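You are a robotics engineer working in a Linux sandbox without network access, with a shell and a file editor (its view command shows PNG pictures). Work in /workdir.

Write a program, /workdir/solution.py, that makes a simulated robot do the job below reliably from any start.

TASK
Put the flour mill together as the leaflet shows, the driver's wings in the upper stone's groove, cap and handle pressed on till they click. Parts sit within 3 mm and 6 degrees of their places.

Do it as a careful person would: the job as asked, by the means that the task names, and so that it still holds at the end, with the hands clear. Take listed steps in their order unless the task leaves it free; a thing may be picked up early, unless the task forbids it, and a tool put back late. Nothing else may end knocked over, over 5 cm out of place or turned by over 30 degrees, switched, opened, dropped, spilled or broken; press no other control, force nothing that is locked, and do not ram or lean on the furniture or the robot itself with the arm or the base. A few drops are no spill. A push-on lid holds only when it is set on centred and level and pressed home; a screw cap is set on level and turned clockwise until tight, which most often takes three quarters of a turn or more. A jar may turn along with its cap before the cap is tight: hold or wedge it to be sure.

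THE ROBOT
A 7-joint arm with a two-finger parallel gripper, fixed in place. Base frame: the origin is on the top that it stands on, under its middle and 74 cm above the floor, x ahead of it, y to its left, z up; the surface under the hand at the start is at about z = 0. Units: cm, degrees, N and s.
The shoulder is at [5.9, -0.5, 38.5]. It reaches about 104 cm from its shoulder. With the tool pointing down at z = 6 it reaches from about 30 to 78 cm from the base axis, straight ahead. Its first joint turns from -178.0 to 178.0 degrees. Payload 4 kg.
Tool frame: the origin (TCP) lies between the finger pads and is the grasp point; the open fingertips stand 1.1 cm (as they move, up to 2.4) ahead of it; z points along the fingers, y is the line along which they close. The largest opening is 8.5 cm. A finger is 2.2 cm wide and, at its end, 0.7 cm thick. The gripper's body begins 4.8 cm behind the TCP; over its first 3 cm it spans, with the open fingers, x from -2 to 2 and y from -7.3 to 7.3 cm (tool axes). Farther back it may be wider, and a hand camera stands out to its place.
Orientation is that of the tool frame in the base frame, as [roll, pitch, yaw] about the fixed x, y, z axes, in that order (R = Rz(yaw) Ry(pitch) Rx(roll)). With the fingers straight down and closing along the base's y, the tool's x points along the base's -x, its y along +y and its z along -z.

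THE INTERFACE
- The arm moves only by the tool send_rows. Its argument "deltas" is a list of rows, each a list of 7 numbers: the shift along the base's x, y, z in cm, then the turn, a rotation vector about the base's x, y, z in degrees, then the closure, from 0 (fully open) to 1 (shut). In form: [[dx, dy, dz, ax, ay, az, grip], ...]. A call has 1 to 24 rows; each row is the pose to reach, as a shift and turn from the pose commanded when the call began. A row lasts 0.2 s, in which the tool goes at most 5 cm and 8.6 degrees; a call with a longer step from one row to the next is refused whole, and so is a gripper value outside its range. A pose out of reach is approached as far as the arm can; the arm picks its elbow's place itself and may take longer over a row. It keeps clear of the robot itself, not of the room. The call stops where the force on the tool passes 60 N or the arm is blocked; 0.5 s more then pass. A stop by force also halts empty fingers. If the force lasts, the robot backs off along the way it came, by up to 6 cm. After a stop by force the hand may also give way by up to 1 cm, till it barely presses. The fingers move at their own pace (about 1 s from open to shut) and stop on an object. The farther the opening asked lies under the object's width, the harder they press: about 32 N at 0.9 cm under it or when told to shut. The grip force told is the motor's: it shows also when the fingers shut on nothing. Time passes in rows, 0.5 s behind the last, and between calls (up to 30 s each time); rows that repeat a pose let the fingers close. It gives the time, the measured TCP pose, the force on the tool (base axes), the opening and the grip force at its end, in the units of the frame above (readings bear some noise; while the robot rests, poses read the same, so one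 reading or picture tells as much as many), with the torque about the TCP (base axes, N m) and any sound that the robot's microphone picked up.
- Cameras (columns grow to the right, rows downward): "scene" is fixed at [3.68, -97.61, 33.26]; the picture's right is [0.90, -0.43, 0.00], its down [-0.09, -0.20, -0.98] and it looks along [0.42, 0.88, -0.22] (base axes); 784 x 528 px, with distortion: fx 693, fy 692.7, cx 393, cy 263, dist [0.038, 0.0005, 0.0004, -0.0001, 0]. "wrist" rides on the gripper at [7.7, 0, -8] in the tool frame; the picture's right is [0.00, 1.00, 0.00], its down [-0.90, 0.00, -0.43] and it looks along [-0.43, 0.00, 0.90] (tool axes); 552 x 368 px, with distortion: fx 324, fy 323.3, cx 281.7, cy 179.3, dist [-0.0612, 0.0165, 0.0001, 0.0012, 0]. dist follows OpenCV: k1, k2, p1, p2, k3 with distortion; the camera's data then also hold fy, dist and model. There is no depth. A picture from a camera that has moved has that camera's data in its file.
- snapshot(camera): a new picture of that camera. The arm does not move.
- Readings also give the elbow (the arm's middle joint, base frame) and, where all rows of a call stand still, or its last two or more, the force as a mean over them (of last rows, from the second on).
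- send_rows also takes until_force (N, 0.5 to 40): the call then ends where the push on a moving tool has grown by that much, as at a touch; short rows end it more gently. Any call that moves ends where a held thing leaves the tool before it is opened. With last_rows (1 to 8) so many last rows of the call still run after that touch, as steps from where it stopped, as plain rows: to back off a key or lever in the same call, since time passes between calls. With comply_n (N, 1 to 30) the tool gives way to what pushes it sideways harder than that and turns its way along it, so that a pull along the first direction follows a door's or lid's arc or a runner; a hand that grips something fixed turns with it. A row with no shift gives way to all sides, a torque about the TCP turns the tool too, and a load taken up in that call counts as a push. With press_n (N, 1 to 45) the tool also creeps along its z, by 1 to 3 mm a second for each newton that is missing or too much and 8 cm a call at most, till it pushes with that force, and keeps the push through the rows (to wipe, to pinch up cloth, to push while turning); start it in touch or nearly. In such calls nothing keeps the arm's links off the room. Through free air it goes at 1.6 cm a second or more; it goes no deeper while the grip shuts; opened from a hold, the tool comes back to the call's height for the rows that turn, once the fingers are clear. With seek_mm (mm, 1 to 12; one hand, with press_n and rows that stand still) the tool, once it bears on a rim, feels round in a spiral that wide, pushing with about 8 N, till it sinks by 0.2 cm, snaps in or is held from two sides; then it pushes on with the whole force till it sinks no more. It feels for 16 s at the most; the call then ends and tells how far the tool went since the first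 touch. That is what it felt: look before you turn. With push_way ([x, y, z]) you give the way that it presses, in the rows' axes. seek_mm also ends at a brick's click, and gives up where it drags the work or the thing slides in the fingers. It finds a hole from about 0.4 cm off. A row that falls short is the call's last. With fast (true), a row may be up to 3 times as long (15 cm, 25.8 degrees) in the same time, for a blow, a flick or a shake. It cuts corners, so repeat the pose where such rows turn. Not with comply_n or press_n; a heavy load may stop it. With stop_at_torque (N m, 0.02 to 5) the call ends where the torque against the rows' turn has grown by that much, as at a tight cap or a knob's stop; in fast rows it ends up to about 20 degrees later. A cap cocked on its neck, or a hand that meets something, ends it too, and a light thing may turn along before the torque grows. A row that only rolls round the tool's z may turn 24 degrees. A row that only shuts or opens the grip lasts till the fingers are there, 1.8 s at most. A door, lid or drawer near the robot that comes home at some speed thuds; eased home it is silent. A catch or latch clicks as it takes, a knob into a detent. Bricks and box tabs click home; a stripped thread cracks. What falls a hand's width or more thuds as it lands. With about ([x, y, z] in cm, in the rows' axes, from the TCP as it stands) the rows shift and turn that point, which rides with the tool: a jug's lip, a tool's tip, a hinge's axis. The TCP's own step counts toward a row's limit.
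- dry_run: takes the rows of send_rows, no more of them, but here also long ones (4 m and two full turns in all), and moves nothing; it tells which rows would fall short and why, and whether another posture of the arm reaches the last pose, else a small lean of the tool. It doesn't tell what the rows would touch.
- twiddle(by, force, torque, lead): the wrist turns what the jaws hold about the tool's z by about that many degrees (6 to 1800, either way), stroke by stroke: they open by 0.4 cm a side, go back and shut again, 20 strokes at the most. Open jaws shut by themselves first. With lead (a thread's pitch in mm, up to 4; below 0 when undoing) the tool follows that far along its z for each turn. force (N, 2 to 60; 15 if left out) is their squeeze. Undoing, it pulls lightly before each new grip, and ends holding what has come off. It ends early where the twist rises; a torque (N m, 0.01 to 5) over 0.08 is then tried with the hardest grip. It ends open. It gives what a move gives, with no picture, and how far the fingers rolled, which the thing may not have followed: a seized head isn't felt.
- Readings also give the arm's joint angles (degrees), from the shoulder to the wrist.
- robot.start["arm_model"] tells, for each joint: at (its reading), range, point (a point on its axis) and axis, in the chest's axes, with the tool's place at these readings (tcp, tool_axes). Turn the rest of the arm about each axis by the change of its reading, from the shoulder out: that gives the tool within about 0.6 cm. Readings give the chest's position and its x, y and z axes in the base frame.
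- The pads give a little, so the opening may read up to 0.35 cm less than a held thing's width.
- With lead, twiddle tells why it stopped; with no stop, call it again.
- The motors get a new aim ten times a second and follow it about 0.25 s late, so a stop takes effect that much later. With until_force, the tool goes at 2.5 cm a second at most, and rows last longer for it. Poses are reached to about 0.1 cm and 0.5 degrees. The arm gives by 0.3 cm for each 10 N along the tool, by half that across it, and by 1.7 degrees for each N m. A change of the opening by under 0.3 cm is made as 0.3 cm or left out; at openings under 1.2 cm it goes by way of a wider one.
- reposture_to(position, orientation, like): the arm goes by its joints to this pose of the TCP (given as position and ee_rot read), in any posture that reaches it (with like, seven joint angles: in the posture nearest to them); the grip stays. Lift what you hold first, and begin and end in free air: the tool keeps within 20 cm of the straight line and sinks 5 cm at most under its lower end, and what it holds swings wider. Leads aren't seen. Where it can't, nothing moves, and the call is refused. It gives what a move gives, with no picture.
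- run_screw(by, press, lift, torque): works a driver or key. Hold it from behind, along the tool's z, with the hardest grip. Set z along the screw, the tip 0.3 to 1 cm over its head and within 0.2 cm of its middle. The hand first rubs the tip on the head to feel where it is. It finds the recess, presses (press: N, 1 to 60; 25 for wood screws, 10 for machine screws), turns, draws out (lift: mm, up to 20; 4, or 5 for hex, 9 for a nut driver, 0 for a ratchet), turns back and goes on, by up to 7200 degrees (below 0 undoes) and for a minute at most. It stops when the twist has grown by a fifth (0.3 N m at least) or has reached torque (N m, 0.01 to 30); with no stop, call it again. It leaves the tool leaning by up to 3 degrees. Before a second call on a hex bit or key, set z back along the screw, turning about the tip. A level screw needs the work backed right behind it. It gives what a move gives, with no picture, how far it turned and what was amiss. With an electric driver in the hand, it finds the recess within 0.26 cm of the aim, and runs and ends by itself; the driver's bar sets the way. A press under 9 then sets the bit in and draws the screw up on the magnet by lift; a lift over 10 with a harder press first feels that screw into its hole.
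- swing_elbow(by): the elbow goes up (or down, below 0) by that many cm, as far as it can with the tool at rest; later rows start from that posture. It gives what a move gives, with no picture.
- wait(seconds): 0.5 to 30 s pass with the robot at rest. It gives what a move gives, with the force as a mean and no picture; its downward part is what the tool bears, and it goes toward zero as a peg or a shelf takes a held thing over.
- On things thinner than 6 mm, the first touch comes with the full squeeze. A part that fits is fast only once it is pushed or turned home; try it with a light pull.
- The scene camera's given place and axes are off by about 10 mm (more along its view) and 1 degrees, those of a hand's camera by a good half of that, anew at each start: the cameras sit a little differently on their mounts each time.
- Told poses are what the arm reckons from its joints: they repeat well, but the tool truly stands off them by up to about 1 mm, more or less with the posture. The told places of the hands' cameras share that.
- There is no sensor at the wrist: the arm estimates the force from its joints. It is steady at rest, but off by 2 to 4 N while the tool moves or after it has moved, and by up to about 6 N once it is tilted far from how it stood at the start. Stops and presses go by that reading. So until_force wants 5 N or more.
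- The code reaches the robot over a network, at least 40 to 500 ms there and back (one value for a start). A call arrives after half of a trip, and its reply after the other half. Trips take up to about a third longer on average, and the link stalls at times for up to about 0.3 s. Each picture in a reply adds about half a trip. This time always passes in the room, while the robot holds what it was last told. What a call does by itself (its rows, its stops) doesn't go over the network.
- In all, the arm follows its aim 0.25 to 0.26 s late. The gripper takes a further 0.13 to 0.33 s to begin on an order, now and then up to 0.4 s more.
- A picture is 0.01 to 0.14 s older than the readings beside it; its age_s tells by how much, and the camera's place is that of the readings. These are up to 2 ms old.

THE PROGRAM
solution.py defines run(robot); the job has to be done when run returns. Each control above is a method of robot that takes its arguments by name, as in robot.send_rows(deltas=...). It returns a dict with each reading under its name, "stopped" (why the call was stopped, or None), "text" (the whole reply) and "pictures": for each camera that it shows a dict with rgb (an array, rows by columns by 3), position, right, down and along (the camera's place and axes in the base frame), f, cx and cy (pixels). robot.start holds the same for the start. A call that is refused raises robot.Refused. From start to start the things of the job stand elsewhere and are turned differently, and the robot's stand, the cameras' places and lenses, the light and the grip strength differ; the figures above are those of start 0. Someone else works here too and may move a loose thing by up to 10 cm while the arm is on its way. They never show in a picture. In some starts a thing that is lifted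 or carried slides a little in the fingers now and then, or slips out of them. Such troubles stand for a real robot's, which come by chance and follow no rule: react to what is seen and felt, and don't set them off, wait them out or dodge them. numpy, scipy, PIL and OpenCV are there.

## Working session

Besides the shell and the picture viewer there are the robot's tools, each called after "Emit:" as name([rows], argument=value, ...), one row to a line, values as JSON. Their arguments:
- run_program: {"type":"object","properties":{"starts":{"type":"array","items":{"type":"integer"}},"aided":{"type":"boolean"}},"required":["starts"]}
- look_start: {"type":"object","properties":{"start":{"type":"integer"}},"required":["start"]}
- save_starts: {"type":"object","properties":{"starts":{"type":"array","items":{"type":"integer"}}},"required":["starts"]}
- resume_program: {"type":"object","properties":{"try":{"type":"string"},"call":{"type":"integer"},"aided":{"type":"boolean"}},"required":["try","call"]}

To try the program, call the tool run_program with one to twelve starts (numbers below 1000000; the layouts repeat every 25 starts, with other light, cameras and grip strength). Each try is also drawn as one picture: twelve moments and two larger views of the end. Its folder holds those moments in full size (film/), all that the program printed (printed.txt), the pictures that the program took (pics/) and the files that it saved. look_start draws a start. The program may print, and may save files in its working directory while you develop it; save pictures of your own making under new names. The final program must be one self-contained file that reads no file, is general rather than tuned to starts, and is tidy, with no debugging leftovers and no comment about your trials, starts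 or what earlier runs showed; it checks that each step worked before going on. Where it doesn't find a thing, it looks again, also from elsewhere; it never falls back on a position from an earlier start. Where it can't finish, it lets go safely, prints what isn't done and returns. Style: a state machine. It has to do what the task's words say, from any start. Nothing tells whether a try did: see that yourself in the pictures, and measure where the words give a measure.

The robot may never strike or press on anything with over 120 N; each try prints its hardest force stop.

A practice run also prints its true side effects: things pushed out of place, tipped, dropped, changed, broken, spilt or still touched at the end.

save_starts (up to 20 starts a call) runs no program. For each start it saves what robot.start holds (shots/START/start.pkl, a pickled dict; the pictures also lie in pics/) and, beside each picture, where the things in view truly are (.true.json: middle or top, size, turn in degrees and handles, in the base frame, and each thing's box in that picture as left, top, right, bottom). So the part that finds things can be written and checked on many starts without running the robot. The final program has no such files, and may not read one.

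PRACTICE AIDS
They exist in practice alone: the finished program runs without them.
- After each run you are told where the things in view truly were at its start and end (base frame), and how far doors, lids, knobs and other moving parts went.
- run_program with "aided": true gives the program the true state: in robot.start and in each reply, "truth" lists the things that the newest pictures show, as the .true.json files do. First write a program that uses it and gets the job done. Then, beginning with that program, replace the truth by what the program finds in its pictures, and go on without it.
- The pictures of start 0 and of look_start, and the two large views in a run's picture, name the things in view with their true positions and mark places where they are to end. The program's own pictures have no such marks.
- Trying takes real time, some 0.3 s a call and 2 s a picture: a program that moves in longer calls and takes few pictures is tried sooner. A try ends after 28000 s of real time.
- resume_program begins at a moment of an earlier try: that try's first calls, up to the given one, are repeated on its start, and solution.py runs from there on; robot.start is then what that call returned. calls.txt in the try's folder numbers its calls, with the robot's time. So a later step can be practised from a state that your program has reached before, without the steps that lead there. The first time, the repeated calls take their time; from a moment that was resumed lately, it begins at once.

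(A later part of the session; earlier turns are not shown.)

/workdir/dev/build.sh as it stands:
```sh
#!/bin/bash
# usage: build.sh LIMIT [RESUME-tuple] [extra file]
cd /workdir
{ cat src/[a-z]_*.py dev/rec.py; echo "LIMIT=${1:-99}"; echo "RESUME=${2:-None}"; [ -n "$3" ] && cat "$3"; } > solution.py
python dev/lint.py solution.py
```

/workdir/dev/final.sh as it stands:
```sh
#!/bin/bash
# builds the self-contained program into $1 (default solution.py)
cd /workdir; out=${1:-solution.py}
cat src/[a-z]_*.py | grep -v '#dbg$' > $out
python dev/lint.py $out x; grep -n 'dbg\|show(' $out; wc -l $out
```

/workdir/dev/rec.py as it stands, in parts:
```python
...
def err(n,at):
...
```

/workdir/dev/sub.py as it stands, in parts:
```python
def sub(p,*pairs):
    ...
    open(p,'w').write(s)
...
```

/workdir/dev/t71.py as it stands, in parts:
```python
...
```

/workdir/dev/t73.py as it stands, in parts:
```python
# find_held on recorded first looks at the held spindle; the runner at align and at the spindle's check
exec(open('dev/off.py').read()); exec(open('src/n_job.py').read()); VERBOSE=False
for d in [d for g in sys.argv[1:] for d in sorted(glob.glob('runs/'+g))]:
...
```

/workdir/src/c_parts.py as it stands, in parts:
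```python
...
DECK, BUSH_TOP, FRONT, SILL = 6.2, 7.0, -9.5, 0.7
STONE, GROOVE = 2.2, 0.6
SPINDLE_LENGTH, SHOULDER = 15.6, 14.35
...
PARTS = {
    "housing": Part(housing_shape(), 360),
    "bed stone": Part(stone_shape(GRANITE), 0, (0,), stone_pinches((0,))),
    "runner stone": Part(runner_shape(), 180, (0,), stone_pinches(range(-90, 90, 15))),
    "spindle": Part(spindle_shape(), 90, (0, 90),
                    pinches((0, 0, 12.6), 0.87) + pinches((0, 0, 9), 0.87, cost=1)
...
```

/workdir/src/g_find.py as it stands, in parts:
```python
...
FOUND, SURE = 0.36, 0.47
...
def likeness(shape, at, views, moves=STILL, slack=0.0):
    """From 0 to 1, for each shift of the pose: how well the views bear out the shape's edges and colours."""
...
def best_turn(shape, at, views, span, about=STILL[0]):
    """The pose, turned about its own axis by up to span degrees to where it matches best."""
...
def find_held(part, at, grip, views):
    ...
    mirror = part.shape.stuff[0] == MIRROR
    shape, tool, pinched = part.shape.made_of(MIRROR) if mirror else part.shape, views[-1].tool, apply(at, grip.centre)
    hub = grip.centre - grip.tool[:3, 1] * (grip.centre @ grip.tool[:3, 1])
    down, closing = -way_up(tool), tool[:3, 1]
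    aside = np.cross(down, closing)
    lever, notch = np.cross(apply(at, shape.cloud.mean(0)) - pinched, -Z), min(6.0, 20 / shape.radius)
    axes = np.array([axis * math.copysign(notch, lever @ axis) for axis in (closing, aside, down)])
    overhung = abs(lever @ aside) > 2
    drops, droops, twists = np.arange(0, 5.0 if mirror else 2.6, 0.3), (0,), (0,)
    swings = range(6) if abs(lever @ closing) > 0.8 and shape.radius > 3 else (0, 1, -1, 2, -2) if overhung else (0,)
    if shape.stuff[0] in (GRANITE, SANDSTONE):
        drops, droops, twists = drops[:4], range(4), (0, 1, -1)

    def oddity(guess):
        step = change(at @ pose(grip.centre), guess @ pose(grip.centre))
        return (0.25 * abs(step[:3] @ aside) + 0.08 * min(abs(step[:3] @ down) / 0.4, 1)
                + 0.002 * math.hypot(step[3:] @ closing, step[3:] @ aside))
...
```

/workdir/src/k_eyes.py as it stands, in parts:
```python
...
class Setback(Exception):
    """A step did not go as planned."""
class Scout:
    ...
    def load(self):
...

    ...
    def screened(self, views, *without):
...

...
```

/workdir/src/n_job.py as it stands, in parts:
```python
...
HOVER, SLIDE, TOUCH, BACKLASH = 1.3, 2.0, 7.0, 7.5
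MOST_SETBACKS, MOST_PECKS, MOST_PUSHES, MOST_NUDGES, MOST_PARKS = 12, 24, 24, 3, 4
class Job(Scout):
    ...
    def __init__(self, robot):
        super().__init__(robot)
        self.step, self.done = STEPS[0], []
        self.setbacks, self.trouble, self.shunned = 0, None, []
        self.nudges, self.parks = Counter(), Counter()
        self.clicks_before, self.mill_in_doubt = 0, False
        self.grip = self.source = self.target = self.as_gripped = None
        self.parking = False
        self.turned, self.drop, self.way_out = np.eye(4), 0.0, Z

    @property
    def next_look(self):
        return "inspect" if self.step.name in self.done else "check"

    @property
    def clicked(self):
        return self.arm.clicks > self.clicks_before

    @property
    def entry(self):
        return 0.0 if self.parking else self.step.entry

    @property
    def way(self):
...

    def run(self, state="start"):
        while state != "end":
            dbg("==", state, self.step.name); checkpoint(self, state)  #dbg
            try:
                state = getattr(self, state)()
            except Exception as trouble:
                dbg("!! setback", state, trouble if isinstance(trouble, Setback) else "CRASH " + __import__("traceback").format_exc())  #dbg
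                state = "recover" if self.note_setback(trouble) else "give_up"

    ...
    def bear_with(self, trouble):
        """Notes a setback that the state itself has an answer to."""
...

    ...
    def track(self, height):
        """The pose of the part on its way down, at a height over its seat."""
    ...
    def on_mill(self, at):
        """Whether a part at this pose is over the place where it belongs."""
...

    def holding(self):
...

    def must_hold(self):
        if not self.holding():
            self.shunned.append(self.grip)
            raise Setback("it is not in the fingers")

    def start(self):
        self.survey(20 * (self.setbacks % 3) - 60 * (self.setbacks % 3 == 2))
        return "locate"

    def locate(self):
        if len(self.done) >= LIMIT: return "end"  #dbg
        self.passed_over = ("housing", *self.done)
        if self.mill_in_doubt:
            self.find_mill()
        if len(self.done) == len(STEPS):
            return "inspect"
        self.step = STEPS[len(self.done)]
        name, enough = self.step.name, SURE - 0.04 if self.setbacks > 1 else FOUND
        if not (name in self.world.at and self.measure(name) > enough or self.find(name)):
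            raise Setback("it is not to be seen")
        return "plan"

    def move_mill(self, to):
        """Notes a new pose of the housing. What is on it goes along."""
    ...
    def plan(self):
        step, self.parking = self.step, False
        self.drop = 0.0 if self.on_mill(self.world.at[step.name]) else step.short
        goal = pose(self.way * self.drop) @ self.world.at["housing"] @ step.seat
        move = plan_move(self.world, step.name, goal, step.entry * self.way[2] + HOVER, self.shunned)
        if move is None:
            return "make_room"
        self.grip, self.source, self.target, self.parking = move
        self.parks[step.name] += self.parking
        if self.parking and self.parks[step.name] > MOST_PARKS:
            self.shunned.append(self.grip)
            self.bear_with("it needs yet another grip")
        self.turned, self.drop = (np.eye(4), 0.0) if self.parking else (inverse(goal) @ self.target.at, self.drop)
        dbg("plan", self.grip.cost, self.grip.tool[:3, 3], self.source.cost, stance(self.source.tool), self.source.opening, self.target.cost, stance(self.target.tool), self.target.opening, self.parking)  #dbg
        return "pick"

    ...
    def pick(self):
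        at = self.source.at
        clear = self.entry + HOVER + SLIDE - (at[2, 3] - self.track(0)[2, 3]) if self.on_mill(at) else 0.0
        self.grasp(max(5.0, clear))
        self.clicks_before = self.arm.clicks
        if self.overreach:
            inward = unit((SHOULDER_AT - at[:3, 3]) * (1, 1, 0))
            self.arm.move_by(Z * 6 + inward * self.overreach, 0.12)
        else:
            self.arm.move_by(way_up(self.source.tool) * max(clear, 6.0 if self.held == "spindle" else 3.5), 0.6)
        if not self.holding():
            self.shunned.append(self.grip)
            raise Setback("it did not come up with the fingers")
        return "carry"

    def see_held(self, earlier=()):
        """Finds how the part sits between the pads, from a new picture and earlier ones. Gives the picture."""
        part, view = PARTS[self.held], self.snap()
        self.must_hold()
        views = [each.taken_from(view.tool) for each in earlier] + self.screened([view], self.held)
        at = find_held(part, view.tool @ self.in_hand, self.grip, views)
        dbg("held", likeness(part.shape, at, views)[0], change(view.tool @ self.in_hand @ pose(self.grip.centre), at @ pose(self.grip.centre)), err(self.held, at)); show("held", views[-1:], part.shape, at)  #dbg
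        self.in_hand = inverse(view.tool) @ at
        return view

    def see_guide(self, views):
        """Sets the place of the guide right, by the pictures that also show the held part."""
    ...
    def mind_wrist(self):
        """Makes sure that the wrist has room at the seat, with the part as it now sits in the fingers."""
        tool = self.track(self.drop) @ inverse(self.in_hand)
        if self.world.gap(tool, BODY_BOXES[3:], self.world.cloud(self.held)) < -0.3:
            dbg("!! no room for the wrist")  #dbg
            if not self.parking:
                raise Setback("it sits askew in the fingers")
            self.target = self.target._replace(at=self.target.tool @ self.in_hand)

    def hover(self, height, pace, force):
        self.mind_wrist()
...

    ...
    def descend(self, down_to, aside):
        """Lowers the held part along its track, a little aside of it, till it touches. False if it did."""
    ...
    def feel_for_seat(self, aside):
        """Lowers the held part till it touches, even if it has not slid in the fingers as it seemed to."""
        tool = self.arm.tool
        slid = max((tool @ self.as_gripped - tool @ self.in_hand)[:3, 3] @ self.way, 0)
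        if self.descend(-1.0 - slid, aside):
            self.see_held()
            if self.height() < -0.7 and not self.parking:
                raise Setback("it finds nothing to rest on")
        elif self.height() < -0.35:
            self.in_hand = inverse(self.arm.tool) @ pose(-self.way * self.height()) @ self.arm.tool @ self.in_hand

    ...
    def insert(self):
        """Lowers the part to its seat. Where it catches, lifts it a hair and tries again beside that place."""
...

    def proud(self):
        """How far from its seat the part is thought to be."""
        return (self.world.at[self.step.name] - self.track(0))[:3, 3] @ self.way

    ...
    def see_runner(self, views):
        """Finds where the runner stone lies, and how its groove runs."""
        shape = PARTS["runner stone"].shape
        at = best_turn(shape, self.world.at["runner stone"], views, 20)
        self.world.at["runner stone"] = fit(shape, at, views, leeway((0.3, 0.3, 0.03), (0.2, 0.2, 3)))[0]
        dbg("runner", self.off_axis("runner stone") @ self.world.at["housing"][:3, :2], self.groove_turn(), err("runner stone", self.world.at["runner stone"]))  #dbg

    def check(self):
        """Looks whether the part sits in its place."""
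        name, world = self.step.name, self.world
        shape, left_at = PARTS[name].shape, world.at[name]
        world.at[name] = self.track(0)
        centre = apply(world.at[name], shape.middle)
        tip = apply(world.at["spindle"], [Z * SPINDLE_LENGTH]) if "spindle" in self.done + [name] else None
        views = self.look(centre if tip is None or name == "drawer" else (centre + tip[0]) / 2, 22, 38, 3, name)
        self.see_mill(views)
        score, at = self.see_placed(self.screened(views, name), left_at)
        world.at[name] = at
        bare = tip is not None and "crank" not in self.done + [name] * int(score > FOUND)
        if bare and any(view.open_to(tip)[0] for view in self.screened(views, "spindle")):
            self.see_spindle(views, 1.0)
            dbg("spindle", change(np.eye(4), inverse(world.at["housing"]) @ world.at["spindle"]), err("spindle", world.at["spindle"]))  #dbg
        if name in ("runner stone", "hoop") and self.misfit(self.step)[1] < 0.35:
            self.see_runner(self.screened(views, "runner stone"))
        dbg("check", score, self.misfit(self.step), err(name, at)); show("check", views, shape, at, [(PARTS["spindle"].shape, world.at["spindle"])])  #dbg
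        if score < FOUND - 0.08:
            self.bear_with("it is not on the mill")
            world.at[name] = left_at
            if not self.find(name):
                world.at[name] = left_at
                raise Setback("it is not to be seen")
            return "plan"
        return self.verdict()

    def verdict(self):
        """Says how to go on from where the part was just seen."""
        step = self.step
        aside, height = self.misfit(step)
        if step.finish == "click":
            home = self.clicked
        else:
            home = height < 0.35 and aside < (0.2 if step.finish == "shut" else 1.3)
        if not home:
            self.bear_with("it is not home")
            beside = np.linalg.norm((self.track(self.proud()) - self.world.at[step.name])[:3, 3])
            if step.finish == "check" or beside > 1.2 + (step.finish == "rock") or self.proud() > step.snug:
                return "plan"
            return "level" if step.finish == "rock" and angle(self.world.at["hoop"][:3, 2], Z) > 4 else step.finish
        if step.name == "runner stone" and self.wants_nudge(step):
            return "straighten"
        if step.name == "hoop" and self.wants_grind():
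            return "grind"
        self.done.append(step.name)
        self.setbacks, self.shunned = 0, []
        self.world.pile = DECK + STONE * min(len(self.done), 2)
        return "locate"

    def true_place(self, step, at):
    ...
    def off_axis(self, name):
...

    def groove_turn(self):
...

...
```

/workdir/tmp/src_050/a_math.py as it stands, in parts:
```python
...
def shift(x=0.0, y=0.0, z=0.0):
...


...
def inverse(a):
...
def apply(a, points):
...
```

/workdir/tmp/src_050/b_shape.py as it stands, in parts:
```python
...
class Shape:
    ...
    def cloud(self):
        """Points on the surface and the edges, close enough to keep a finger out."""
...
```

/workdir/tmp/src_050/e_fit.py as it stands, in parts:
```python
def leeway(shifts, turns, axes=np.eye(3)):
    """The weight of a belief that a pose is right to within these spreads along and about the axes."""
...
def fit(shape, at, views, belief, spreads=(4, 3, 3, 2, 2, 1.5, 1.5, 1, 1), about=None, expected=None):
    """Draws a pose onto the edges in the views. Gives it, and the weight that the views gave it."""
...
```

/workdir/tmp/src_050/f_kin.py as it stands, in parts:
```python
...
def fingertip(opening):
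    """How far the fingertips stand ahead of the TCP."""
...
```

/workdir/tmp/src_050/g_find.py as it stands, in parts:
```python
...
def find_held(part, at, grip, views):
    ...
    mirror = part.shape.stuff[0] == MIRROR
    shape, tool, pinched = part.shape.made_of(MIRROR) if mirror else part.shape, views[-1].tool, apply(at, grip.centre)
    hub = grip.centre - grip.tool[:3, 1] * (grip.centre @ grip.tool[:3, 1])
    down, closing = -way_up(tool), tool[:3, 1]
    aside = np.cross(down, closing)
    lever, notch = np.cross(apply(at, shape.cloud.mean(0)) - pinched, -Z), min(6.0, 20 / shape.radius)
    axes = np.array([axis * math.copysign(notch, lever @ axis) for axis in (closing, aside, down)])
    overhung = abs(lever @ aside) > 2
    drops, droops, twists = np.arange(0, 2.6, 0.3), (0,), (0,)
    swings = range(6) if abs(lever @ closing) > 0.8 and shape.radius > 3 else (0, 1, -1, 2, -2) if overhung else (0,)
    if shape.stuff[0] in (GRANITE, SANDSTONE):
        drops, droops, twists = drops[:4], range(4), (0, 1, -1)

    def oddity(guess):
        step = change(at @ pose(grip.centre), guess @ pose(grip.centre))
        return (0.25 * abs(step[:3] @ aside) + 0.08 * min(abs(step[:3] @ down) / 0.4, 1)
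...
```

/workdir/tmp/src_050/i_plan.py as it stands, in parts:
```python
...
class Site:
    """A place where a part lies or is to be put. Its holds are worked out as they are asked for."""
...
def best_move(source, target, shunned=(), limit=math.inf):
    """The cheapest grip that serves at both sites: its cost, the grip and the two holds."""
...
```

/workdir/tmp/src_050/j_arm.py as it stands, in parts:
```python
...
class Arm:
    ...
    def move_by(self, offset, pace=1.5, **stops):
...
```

```bash
cd /workdir && cat dev/t72.py; python dev/t72.py '04[48]_start*' '050_start*' '036_start*' 2>&1 | tail -50 | cut -c1-200; grep -n "def fingertip" -A8 src/f_kin.py
```

```text
# true slides between grip and the first look, and losses, from aided logs
import glob,re,sys,collections
n=0
for d in [d for g in sys.argv[1:] for d in sorted(glob.glob('runs/'+g))]:
    try: L=open(d+'/log.txt').read().split('\n')
    except: continue
    out=[]
    for i,l in enumerate(L):
        if l.startswith('gripped'):
            part=next(x for x in L[i::-1] if x.startswith('== ')).split(' ',2)[2]; w0=float(l.split()[1]); ws=[]; n+=1
            for x in L[i+1:]:
                m=re.search(r' w=([\d.]+)',x)
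                if m: ws.append(float(m.group(1)))
                if x.startswith('!! setback'): out.append(f"{part}:{'LIFT' if len(ws)<=1 else 'carry'}-lost(w{w0}>{ws[-1] if ws else ''})"); break
                if x.startswith('held'):
                    c=[float(v) for v in re.findall(r'-?\d+\.?\d*',x.split('[')[1].split(']')[0])]
                    e=re.search(r'ERR \[(.*?)\]',x); ez=float(e.group(1).split()[2]) if e else 0
                    s=-c[2]+ez
                    if s>0.45: out.append(f"{part}:{s:.1f}(seen {-c[2]:.1f}; w{w0}>{ws[0]}>{ws[-1]})")
                    break
    if out: print(d[5:],' '.join(out))
print(n,'grips')
044_start28 handle:carry-lost(w2.55>2.55)
044_start29 hoop:LIFT-lost(w0.69>0.23) hoop:carry-lost(w0.73>0.0) cap:LIFT-lost(w2.21>0.0) drawer:carry-lost(w6.6>0.96)
044_start31 crank:LIFT-lost(w0.0>) crank:LIFT-lost(w0.0>) crank:LIFT-lost(w0.0>)
044_start34 driver:carry-lost(w2.32>0.0) hopper:carry-lost(w0.36>0.0) drawer:1.9(seen 1.8; w6.59>6.59>6.59)
044_start36 spring:carry-lost(w2.11>0.0)
044_start43 crank:carry-lost(w2.33>0.0) cap:LIFT-lost(w2.11>0.0)
044_start47 handle:carry-lost(w2.57>0.0)
048_start76 bed stone:LIFT-lost(w3.53>0.03) bar:LIFT-lost(w2.21>0.0)
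048_start80 hoop:0.5(seen 0.3; w0.75>0.75>0.68)
048_start91 driver:LIFT-lost(w2.39>0.0)
048_start92 bed stone:0.6(seen 0.5; w3.54>3.54>3.54) cap:carry-lost(w2.07>0.0)
050_start115 crank:carry-lost(w2.32>0.0)
050_start117 cap:0.6(seen 0.1; w2.09>2.09>2.09) cap:0.7(seen 0.3; w2.15>2.15>2.15)
050_start118 spindle:3.8(seen -0.0; w0.93>0.68>0.71)
050_start120 driver:LIFT-lost(w2.31>0.0) hopper:LIFT-lost(w0.36>0.0)
036_start1 crank:LIFT-lost(w0.0>)
036_start19 spindle:LIFT-lost(w0.9>0.0)
036_start24 runner stone:0.7(seen 0.8; w3.52>3.36>3.36)
036_start32 runner stone:0.7(seen -0.0; w3.33>3.17>3.17)
036_start39 runner stone:0.7(seen 1.5; w3.39>3.2>3.2)
036_start50 bed stone:0.5(seen 0.4; w3.56>3.56>3.51) spring:carry-lost(w2.16>0.0) handle:carry-lost(w2.55>0.0) handle:LIFT-lost(w2.55>)
036_start58 runner stone:0.7(seen 0.5; w3.31>3.24>3.17)
656 grips
99:def fingertip(opening):
100-    """How far the fingertips stand ahead of the TCP."""
101-    return math.sqrt(5.715 ** 2 - (0.5 * opening - 0.6) ** 2) - 3.29
102-
103-
104-@lru_cache(256)
105-def finger_boxes(opening):
106-    """The moving part of the hand, as (low, high) corners in the tool's frame."""
107-    inner, tip = opening / 2, fingertip(opening)
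```

```bash
cd /workdir && awk '/== recover spindle/{c++} c==2{print; n++} n>45{exit}' runs/050_start118/log.txt | grep -v '\[time\]' | cut -c1-230; cat dev/off.py
```

```text
== recover spindle
  [382]  10x[0.0,0.0,5.86,0.0,0.0,0.0,1.0] until_force=15 p=[52.6,9.58,27.05] F=[-0.2,0.1,-2.0] w=0.68 q=[9,37,-9,82,10,72,15]  
== put_back spindle
== carry spindle
go [56.32 30.26 17.32  0.47 10.33 -6.84] over 26.99 3
  [383]  23x[-29.76,15.44,-6.67,-0.01,0.02,14.22,1.0] p=[22.9,25.1,20.52] F=[3.2,-1.4,4.9] w=0.68 q=[42,26,-18,120,10,46,-17]  
  [384]  2x[0.0,0.0,-3.0,0.0,-0.0,-0.0,1.0] p=[23.28,25.96,20.2] F=[0.7,-1.2,0.9] w=0.71 q=[43,26,-17,120,10,44,-18] stopped in row 2: the force on the tool passed its limit at 72 N (the readings are from after the stop); the comm
!! setback carry stopped on the way: stopped in row 2: the force on the tool passed its limit at 72 N (the readings are from after the stop); the commanded pose is now the measured one
import sys; sys.path.insert(0,'dev')
exec(open('dev/lib.py').read())
class R: pass
def state(run,n):
    ck=max(int(f[-8:-4]) for f in glob.glob(f'runs/{run}/ck*') if int(f[-8:-4])<n)
    return pickle.load(open(f'runs/{run}/ck{ck:04d}.pkl','rb'))
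def V(run,n):
    st,d,w,a,T=state(run,n)
    D=pickle.load(open(f'runs/{run}/s{n:04d}.pkl','rb')); c=D['pictures']['wrist']; v=View(c,campose(c)@inverse(a['told_mount']),d['mount'],d['table']); v.hand=(hand_shape(D['grip_width']),v.tool); v.screens=[v.hand]; v.truth={t['name']:t for t in D.get('truth') or []}; return v
def terr(name,at,v):
    t=v.truth.get(TN[name]); c=apply(at,PARTS[name].shape.middle)
    return 'no truth' if not t else f"{(c-t['centre']).round(2)} y{wrap(heading(at[:,0])-t['yaw'],PARTS[name].period or 1):.1f} tilt {angle(at[:3,2],Z):.1f}/{t['tilt']}"
def fixw(w):
    if 'fittings' in w['at']: f=w['at'].pop('fittings'); w['at'].update(socket=f,peg=f)
    return w
def world_of(run,n):
    st,d,w,a,T=state(run,n); W=World(); W.__dict__.update(fixw(w)); return W,d,T
def survey_of(run):
    fs=sorted(glob.glob(f'runs/{run}/ck*')); st,d,w,a,T=pickle.load(open(fs[1],'rb')); n1=int(fs[1][-8:-4]); vs=[]
    for f in sorted(glob.glob(f'runs/{run}/s0*.pkl')):
        if int(f[-8:-4])>n1: break
        D=pickle.load(open(f,'rb')); c=D['pictures']['wrist']; v=View(c,campose(c)@inverse(a['told_mount']),d['mount'],d['table']); v.hand=(hand_shape(D['grip_width']),v.tool); v.screens=[v.hand]; vs.append(v)
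    W=World(); W.__dict__.update(fixw(w)); S=Scout.__new__(Scout); S.world=W; S.held=None; S.passed_over=(); S.mount=d['mount']; S.table=d['table']
    class F: truth=T; log=sys.stdout; n=0
    REC[0]=F; return S,vs,T
def truth_of(n):
    T={}
    for k in (n,n%25,n%25+25):
        for f in glob.glob(f'shots/{k}/pics/*.true.json'):
            d=json.load(open(f)); d=d if isinstance(d,list) else d['things']
            for t in d: T.setdefault(t['name'],t)
    return T
def first_views(run,count=6):
    st,d,w,a,T=state(run,1); vs=[]
    for f in sorted(glob.glob(f'runs/{run}/s0*.pkl'))[:count]:
        D=pickle.load(open(f,'rb')); c=D['pictures']['wrist']; v=View(c,campose(c)@inverse(a['told_mount']),a['told_mount'],None); v.hand=(hand_shape(D['grip_width']),v.tool); v.screens=[v.hand]; vs.append(v)
    t=table_colour(vs)
    for v in vs: v.table=t
    return vs
def true_pose(name,T):
    t=T[TN[name]]; return pose(t['centre'])@turn(z=t['yaw'])@pose(-PARTS[name].shape.middle)
def snaps(run,n,count):
    return [k for k in sorted(int(f[-8:-4]) for f in glob.glob(f'runs/{run}/s0*.pkl')+glob.glob(f'runs/{run}/s1*.pkl')) if k>n][:count]
def scout(run,n):
    W,d,T=world_of(run,n); S=Scout.__new__(Scout); S.world=W; S.held=None; S.passed_over=d['passed_over']; S.mount=d['mount']; S.table=d['table']
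    class F: truth=dict(T); log=open('/dev/null','w'); n=0
    REC[0]=F; return S
def job_of(f):
    st,d,w,a,T=pickle.load(open(f,'rb')); J=Job.__new__(Job); J.world=World(); J.world.__dict__.update(fixw(w)); J.arm=Arm.__new__(Arm); J.arm.__dict__.update(a)
    for k,v in d.items(): setattr(J,k,globals()[v[1]](*v[2]) if isinstance(v,tuple) and len(v)==3 and v[0]=='NT' else v)
    J.step=next(s for s in STEPS if s.name==J.step.name); return st,J
```

```bash
cd /workdir && cat dev/sub.py && grep -n "def apart" -A4 src/a_math.py && cat > tmp/e1.py <<'EOF'
import sys; sys.path.insert(0,'dev')
from sub import *
sub('src/g_find.py', "np.arange(0, 5.0 if mirror else 2.6, 0.3)", "np.arange(0, 2.6, 0.3)")
sub('src/n_job.py',
'''        self.grip = self.source = self.target = self.as_gripped = None
        self.parking = False
''','''        self.grip = self.source = self.target = self.as_gripped = None
        self.parking, self.came_from = False, {}
''',
'''    def run(self, state="start"):''','''    @property
    def slid(self):
        """How far the held part seems to have slid out of the fingers."""
        return max((self.arm.tool @ (self.as_gripped - self.in_hand))[:3, 3] @ self.way, 0)

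    def run(self, state="start"):''',
'''    def must_hold(self):
        if not self.holding():
            self.shunned.append(self.grip)
            raise Setback("it is not in the fingers")
''','''    def must_hold(self):
        """Makes sure that the part is in the fingers. They narrow once the spindle has slid down to its thin tip."""
        if not self.holding():
            self.shunned.append(self.grip)
            raise Setback("it has slipped out of the fingers")
        if self.held == "spindle" and self.arm.opening < 0.78:
            tips = apply(inverse(self.in_hand), Z * fingertip(self.arm.opening))
            self.in_hand = self.in_hand @ shift(z=min(tips[2] - SHOULDER - 0.1, 0))
''',
'''        self.passed_over = ("housing", *self.done)
''','''        self.passed_over, self.world.pile = ("housing", *self.done), DECK + STONE * min(len(self.done), 2)
''',
'''        self.world.pile = DECK + STONE * min(len(self.done), 2)
        return "locate"
''','''        return "locate"
''',
'''        self.grip, self.source, self.target, self.parking = move
        self.parks[step.name] += self.parking
''','''        self.grip, self.source, self.target, self.parking = move
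        self.came_from.setdefault(step.name, self.source.at)
        self.parks[step.name] += self.parking
''',
'''        at = self.source.at
        clear = self.entry + HOVER + SLIDE - (at[2, 3] - self.track(0)[2, 3]) if self.on_mill(at) else 0.0
''','''        at, step = self.source.at, self.step
        clear = step.seat[2, 3] + step.entry + HOVER + SLIDE - at[2, 3] if self.on_mill(at) else 0.0
''',
'''        if not self.holding():
            self.shunned.append(self.grip)
            raise Setback("it did not come up with the fingers")
        return "carry"
''','''        self.must_hold()
        if self.slid > 0.5:
            self.arm.move_by(Z * self.slid, 0.6)
        return "carry"
''',
'''        if not self.parking:
            self.see_guide(views)
        self.hover(0.7''','''        if not self.parking:
            self.see_guide(views)
            if self.held == "spindle" and not self.runner_stays(views):
                return "put_back"
        self.hover(0.7''',
'''        tool = self.arm.tool
        slid = max((tool @ self.as_gripped - tool @ self.in_hand)[:3, 3] @ self.way, 0)
        if self.descend(-1.0 - slid, aside):''','''        if self.descend(-1.0 - self.slid, aside):''',
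'''    def proud(self):''','''    def take_out(self):
        """Takes the spindle back to where it came from, so that the runner stone can go on again."""
        world, step = self.world, self.step
        source, target = (Site(world, PARTS[step.name], at, world.cloud(step.name), step.entry + HOVER)
                          for at in (world.at[step.name], self.came_from[step.name]))
        cost, *move = best_move(source, target, self.shunned)
        if math.isinf(cost):
            raise Setback("there is no room to grip it")
        self.grip, self.source, self.target = move
        self.parking, self.turned, self.drop = True, np.eye(4), 0.0
        return "pick"

    def proud(self):''',
'''        """Finds where the runner stone lies, and how its groove runs."""
        shape = PARTS["runner stone"].shape
        at = best_turn(shape, self.world.at["runner stone"], views, 20)
        self.world.at["runner stone"] = fit(shape, at, views, leeway((0.3, 0.3, 0.03), (0.2, 0.2, 3)))[0]
''','''        """Finds where the runner stone lies, and how its groove runs. Gives how well it matches there."""
        shape, views = PARTS["runner stone"].shape, self.screened(views, "runner stone")
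        at = best_turn(shape, self.world.at["runner stone"], views, 20)
        at = self.world.at["runner stone"] = fit(shape, at, views, leeway((0.3, 0.3, 0.03), (0.2, 0.2, 3)))[0]
''',
'''self.groove_turn(), err("runner stone", self.world.at["runner stone"]))  #dbg
''','''self.groove_turn(), likeness(shape, at, views), err("runner stone", self.world.at["runner stone"]))  #dbg
        return likeness(shape, at, views)[0]

    def runner_stays(self, views):
        """Whether the runner stone is still in its place, where only its weight keeps it. If not, it is to be redone."""
        name = "runner stone"
        if name in self.done and self.parks[name] < MOST_PARKS:
            if self.see_runner(views) < FOUND - 0.1 or np.linalg.norm(self.off_axis(name)) > 0.6:
                self.bear_with("the runner stone has left its place")
                self.done.remove(name)
                self.parks[name] += 1
        return name in self.done
''',
'''            self.see_runner(self.screened(views, "runner stone"))
''','''            self.see_runner(views)
''',
'''            return "plan"
        return self.verdict()
''','''            return "plan"
        return "take_out" if name == "spindle" and not self.runner_stays(views) else self.verdict()
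''')
EOF
python tmp/e1.py && dev/final.sh tmp/f.py
```

```text
def sub(p,*pairs):
    p='/workdir/src/'+p; s=open(p).read()
    for a,b in zip(pairs[::2],pairs[1::2]):
        assert a in s,(p,a); s=s.replace(a,b)
    open(p,'w').write(s)
def cut(p,a,b,new):
    p='/workdir/src/'+p; s=open(p).read(); i=s.index(a); j=s.index(b,i+1) if b else len(s)
    open(p,'w').write(s[:i]+new+s[j:])
90:def apart(a, b):
91-    """How far two poses are from each other, with ten degrees for a centimetre."""
92-    return np.linalg.norm(change(a, b) * (1, 1, 1, 0.1, 0.1, 0.1))
93-
94-Traceback (most recent call last):
  File "/workdir/tmp/e1.py", line 3, in <module>
    sub('src/g_find.py', "np.arange(0, 5.0 if mirror else 2.6, 0.3)", "np.arange(0, 2.6, 0.3)")
    ~~~^^^^^^^^^^^^^^^^^^^^^^^^^^^^^^^^^^^^^^^^^^^^^^^^^^^^^^^^^^^^^^^^^^^^^^^^^^^^^^^^^^^^^^^^
  File "/workdir/dev/sub.py", line 2, in sub
    p='/workdir/src/'+p; s=open(p).read()
                           ~~~~^^^
FileNotFoundError: [Errno 2] No such file or directory: '/workdir/src/src/g_find.py'
```

```bash
cd /workdir && sed -i "s#sub('src/#sub('#" tmp/e1.py && python tmp/e1.py && dev/final.sh tmp/f.py; awk 'length>120{print FILENAME": "FNR}' tmp/f.py; python dev/t71.py cap '050_start117' '048_start92' 2>&1 | cut -c1-200 | tail -20
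```

```text
unused: []
long lines: [2316]
lint done
2505 tmp/f.py
tmp/f.py: 2316
050_start117 636 0.85 flip 0.7 [-0.13 -0.03  0.05] y0.2 tilt 179.2/180 was 0.7 5s
050_start117 862 0.91 flip 0.7 no truth was 0.7 4s
048_start92 743 0.93 flip 0.73 [0.05 0.17 0.01] y-0.1 tilt 179.7/180 was 0.73 4s
048_start92 772 0.71 flip 0.51 [ 0.03  0.14 -0.09] y0.0 tilt 89.8/89 was 0.75 4s
```

```bash
cd /workdir && sed -i 's/"""Whether the runner stone is still in its place, where only its weight keeps it. If not, it is to be redone."""/"""Whether the runner stone is still in its place. If not, it is to be set on again."""/' src/n_job.py && nproc && (python dev/t71.py cap '050_start11[2-6]' '050_start119' '050_start12[0-2]' > tmp/a.txt 2>&1 & python dev/t71.py handle '050_start11[2-6]' '050_start119' '050_start12[0-2]' > tmp/b.txt 2>&1 & wait; cut -c1-150 tmp/a.txt tmp/b.txt)
```

```text
2
050_start112 637 0.78 flip 0.41 [ 0.12 -0.03  0.05] y-0.1 tilt 0.0/0 was 0.78 5s
050_start113 577 0.8 flip 0.41 [ 0.06 -0.02  0.07] y0.0 tilt 0.0/0 was 0.8 4s
050_start114 624 0.78 flip 0.41 [-0.03 -0.05  0.01] y0.1 tilt 0.0/0 was 0.78 4s
050_start115 615 0.67 flip 0.62 [-0.26  0.09  0.02] y-0.3 tilt 79.1/90 was 0.69 4s
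050_start115 653 0.65 flip 0.49 [-0.06 -0.05  0.01] y-0.2 tilt 76.8/90 was 0.65 5s
050_start116 578 0.76 flip 0.37 [-0.06 -0.06 -0.06] y-0.3 tilt 0.0/0 was 0.76 4s
050_start119 594 0.79 flip 0.43 [0.03 0.07 0.04] y-0.0 tilt 30.9/31 was 0.79 4s
050_start120 620 0.77 flip 0.41 [0.02 0.08 0.09] y-0.4 tilt 0.0/0 was 0.77 5s
050_start121 571 0.76 flip 0.42 [-0.1  -0.07 -0.09] y-0.4 tilt 0.0/0 was 0.76 4s
050_start122 731 0.79 flip 0.4 [ 0.03  0.01 -0.  ] y0.3 tilt 0.0/0 was 0.79 4s
050_start112 697 0.69 flip 0.44 [0.13 0.02 0.08] y-0.4 tilt 83.9/85 was 0.71 5s
050_start113 629 0.68 flip 0.41 [ 0.01 -0.02  0.07] y-0.1 tilt 84.5/85 was 0.68 4s
050_start113 664 0.69 flip 0.45 [-0.   -0.    0.04] y0.5 tilt 86.0/85 was 0.69 5s
050_start114 680 0.68 flip 0.43 [ 0.01  0.05 -0.02] y-0.3 tilt 84.6/85 was 0.69 5s
050_start115 718 0.57 flip 0.4 [-0.11 -0.03  0.15] y-0.2 tilt 84.3/85 was 0.57 5s
050_start115 730 0.59 flip 0.42 [-0.09 -0.03  0.09] y-0.0 tilt 85.3/85 was 0.59 4s
050_start116 634 0.63 flip 0.43 [-0.06 -0.03 -0.01] y-0.5 tilt 85.0/85 was 0.66 5s
050_start116 667 0.6 flip 0.43 [-0.02  0.   -0.02] y0.0 tilt 83.6/85 was 0.67 5s
050_start119 650 0.69 flip 0.47 [-0.01  0.07  0.06] y-0.5 tilt 83.4/85 was 0.72 5s
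050_start119 689 0.68 flip 0.49 [0.08 0.05 0.04] y0.2 tilt 84.2/85 was 0.73 5s
050_start120 673 0.63 flip 0.38 [-0.01  0.07  0.08] y-0.1 tilt 84.6/85 was 0.64 5s
050_start121 629 0.53 flip 0.37 [-0.09  0.   -0.05] y-0.2 tilt 84.7/85 was 0.56 5s
050_start122 790 0.69 flip 0.44 [0.03 0.07 0.  ] y-0.3 tilt 85.0/85 was 0.69 5s
050_start122 829 0.7 flip 0.41 [0.   0.03 0.04] y-0.1 tilt 85.1/85 was 0.7 5s
```

```bash
cd /workdir && python - <<'EOF'
import pickle,glob
for run in ('050_start118','050_start117'):
    out=[]
    for f in sorted(glob.glob(f'runs/{run}/ck*')):
        try:
            st,d,w,a,T=pickle.load(open(f,'rb')); out.append(f"{int(f[-8:-4])}:{st}:{d['step'][2][0]}")
        except Exception as e: out.append(f+repr(e)[:30])
    print(run,' '.join(o for o in out if 'spindle' in o or 'cap' in o or 'crank' in o))
EOF
```

```text
050_start118 191:pick:spindle 200:carry:spindle 204:align:spindle 213:insert:spindle 294:recover:spindle 295:carry:spindle 296:align:spindle 302:insert:spindle 381:recover:spindle 382:carry:spindle 384:recover:spindle 385:carry:spindle 386:align:spindle 392:insert:spindle 395:release:spindle 398:locate:spindle 443:pick:spindle 452:carry:spindle 457:align:spindle 466:insert:spindle 469:release:spindle 472:check:spindle 483:locate:spindle 825:pick:crank 833:carry:crank 838:align:crank 844:insert:crank 846:release:crank 849:check:crank 859:locate:crank 873:pick:cap 882:carry:cap 887:align:cap 893:insert:cap 894:release:cap 897:click:cap 906:check:cap 915:locate:cap 1076:straighten:cap 1091:inspect:cap
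050_start117 208:pick:spindle 216:carry:spindle 220:align:spindle 226:insert:spindle 229:release:spindle 232:check:spindle 242:locate:spindle 585:pick:crank 596:carry:crank 599:align:crank 605:insert:crank 607:release:crank 610:check:crank 621:locate:crank 636:pick:cap 645:carry:cap 649:align:cap 655:insert:cap 733:recover:cap 734:carry:cap 735:align:cap 741:insert:cap 819:recover:cap 820:carry:cap 822:align:cap 828:insert:cap 829:release:cap 832:locate:cap 862:pick:cap 871:carry:cap 875:align:cap 881:insert:cap 931:release:cap 934:click:cap 939:check:cap 1035:locate:cap 1121:recover:cap 1122:locate:cap 1179:recover:cap 1180:locate:cap 1237:locate:cap 1321:locate:cap 1404:recover:cap 1405:locate:cap 1463:recover:cap 1464:locate:cap 1506:recover:cap 1507:locate:cap 1565:give_up:cap
```

```bash
cd /workdir && dev/build.sh 4 "('050_start118',191,'plan')"
```

```text
lint done
```

Emit:
resume_program(try="050_start118", call=191, aided=true)

```text
start 118: the program ran to its end; ended at 726 s after 104 calls; force stops 0; side effects: none; picture: runs/051_start118/film.png
truly, at the start (base frame, cm): flour mill housing middle [53.4, 10.2, 3.5], turned 127.0 degrees; bed stone middle [75.0, 0.2, 2.1], turned 140.0 degrees; runner stone middle [85.5, -11.5, 2.1], turned -77.0 degrees; wooden hoop middle [75.2, -24.7, 3.7], turned 22.0 degrees; flour drawer middle [69.2, -10.7, 2.9], turned -55.0 degrees; spindle middle [23.0, 25.1, 8.8], turned 135.0 degrees; winged driver middle [52.2, 31.3, 2.2], turned 138.0 degrees; short spring middle [47.7, 39.8, 1.6], turned -74.0 degrees; hopper middle [32.7, 21.1, 3.3], turned -39.0 degrees; bearing bar middle [43.9, 29.8, 1.9], turned -33.0 degrees; mill crank middle [29.1, 36.5, 2.5], turned -25.0 degrees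; crank handle middle [39.2, 38.5, 3.3], turned 135.0 degrees; spindle cap middle [42.5, 44.1, 1.0], turned 46.0 degrees; flour mill leaflet middle [35.6, -11.1, 13.3], turned 135.0 degrees; millstone board middle [74.8, -10.8, 0.5], turned 140.0 degrees
truly, at the end (base frame, cm): flour mill housing middle [53.4, 10.2, 3.5], turned 127.0 degrees; bed stone middle [52.5, 9.4, 7.3], turned 59.0 degrees; runner stone middle [52.5, 9.6, 9.5], turned 127.0 degrees; wooden hoop middle [75.2, -24.7, 3.7], turned 22.0 degrees; flour drawer middle [69.2, -10.7, 2.9], turned -55.0 degrees; spindle middle [52.5, 9.6, 11.8], turned 127.0 degrees; winged driver middle [52.5, 9.6, 11.0], turned 127.0 degrees; short spring middle [47.7, 39.8, 1.6], turned -74.0 degrees; hopper middle [32.7, 21.1, 3.3], turned -39.0 degrees; bearing bar middle [43.9, 29.8, 1.9], turned -33.0 degrees; mill crank middle [29.1, 36.5, 2.5], turned -25.0 degrees; crank handle middle [39.2, 38.5, 3.3], turned 135.0 degrees; spindle cap middle [42.5, 44.1, 1.0], turned 46.0 degrees; flour mill leaflet middle [35.6, -11.1, 13.3], turned 135.0 degrees; millstone board middle [74.8, -10.8, 0.5], turned 140.0 degrees; hopper board middle [35.0, 28.6, 1.9], turned 135.0 degrees
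Setback with the spindle: it has slipped out of the fingers.
```

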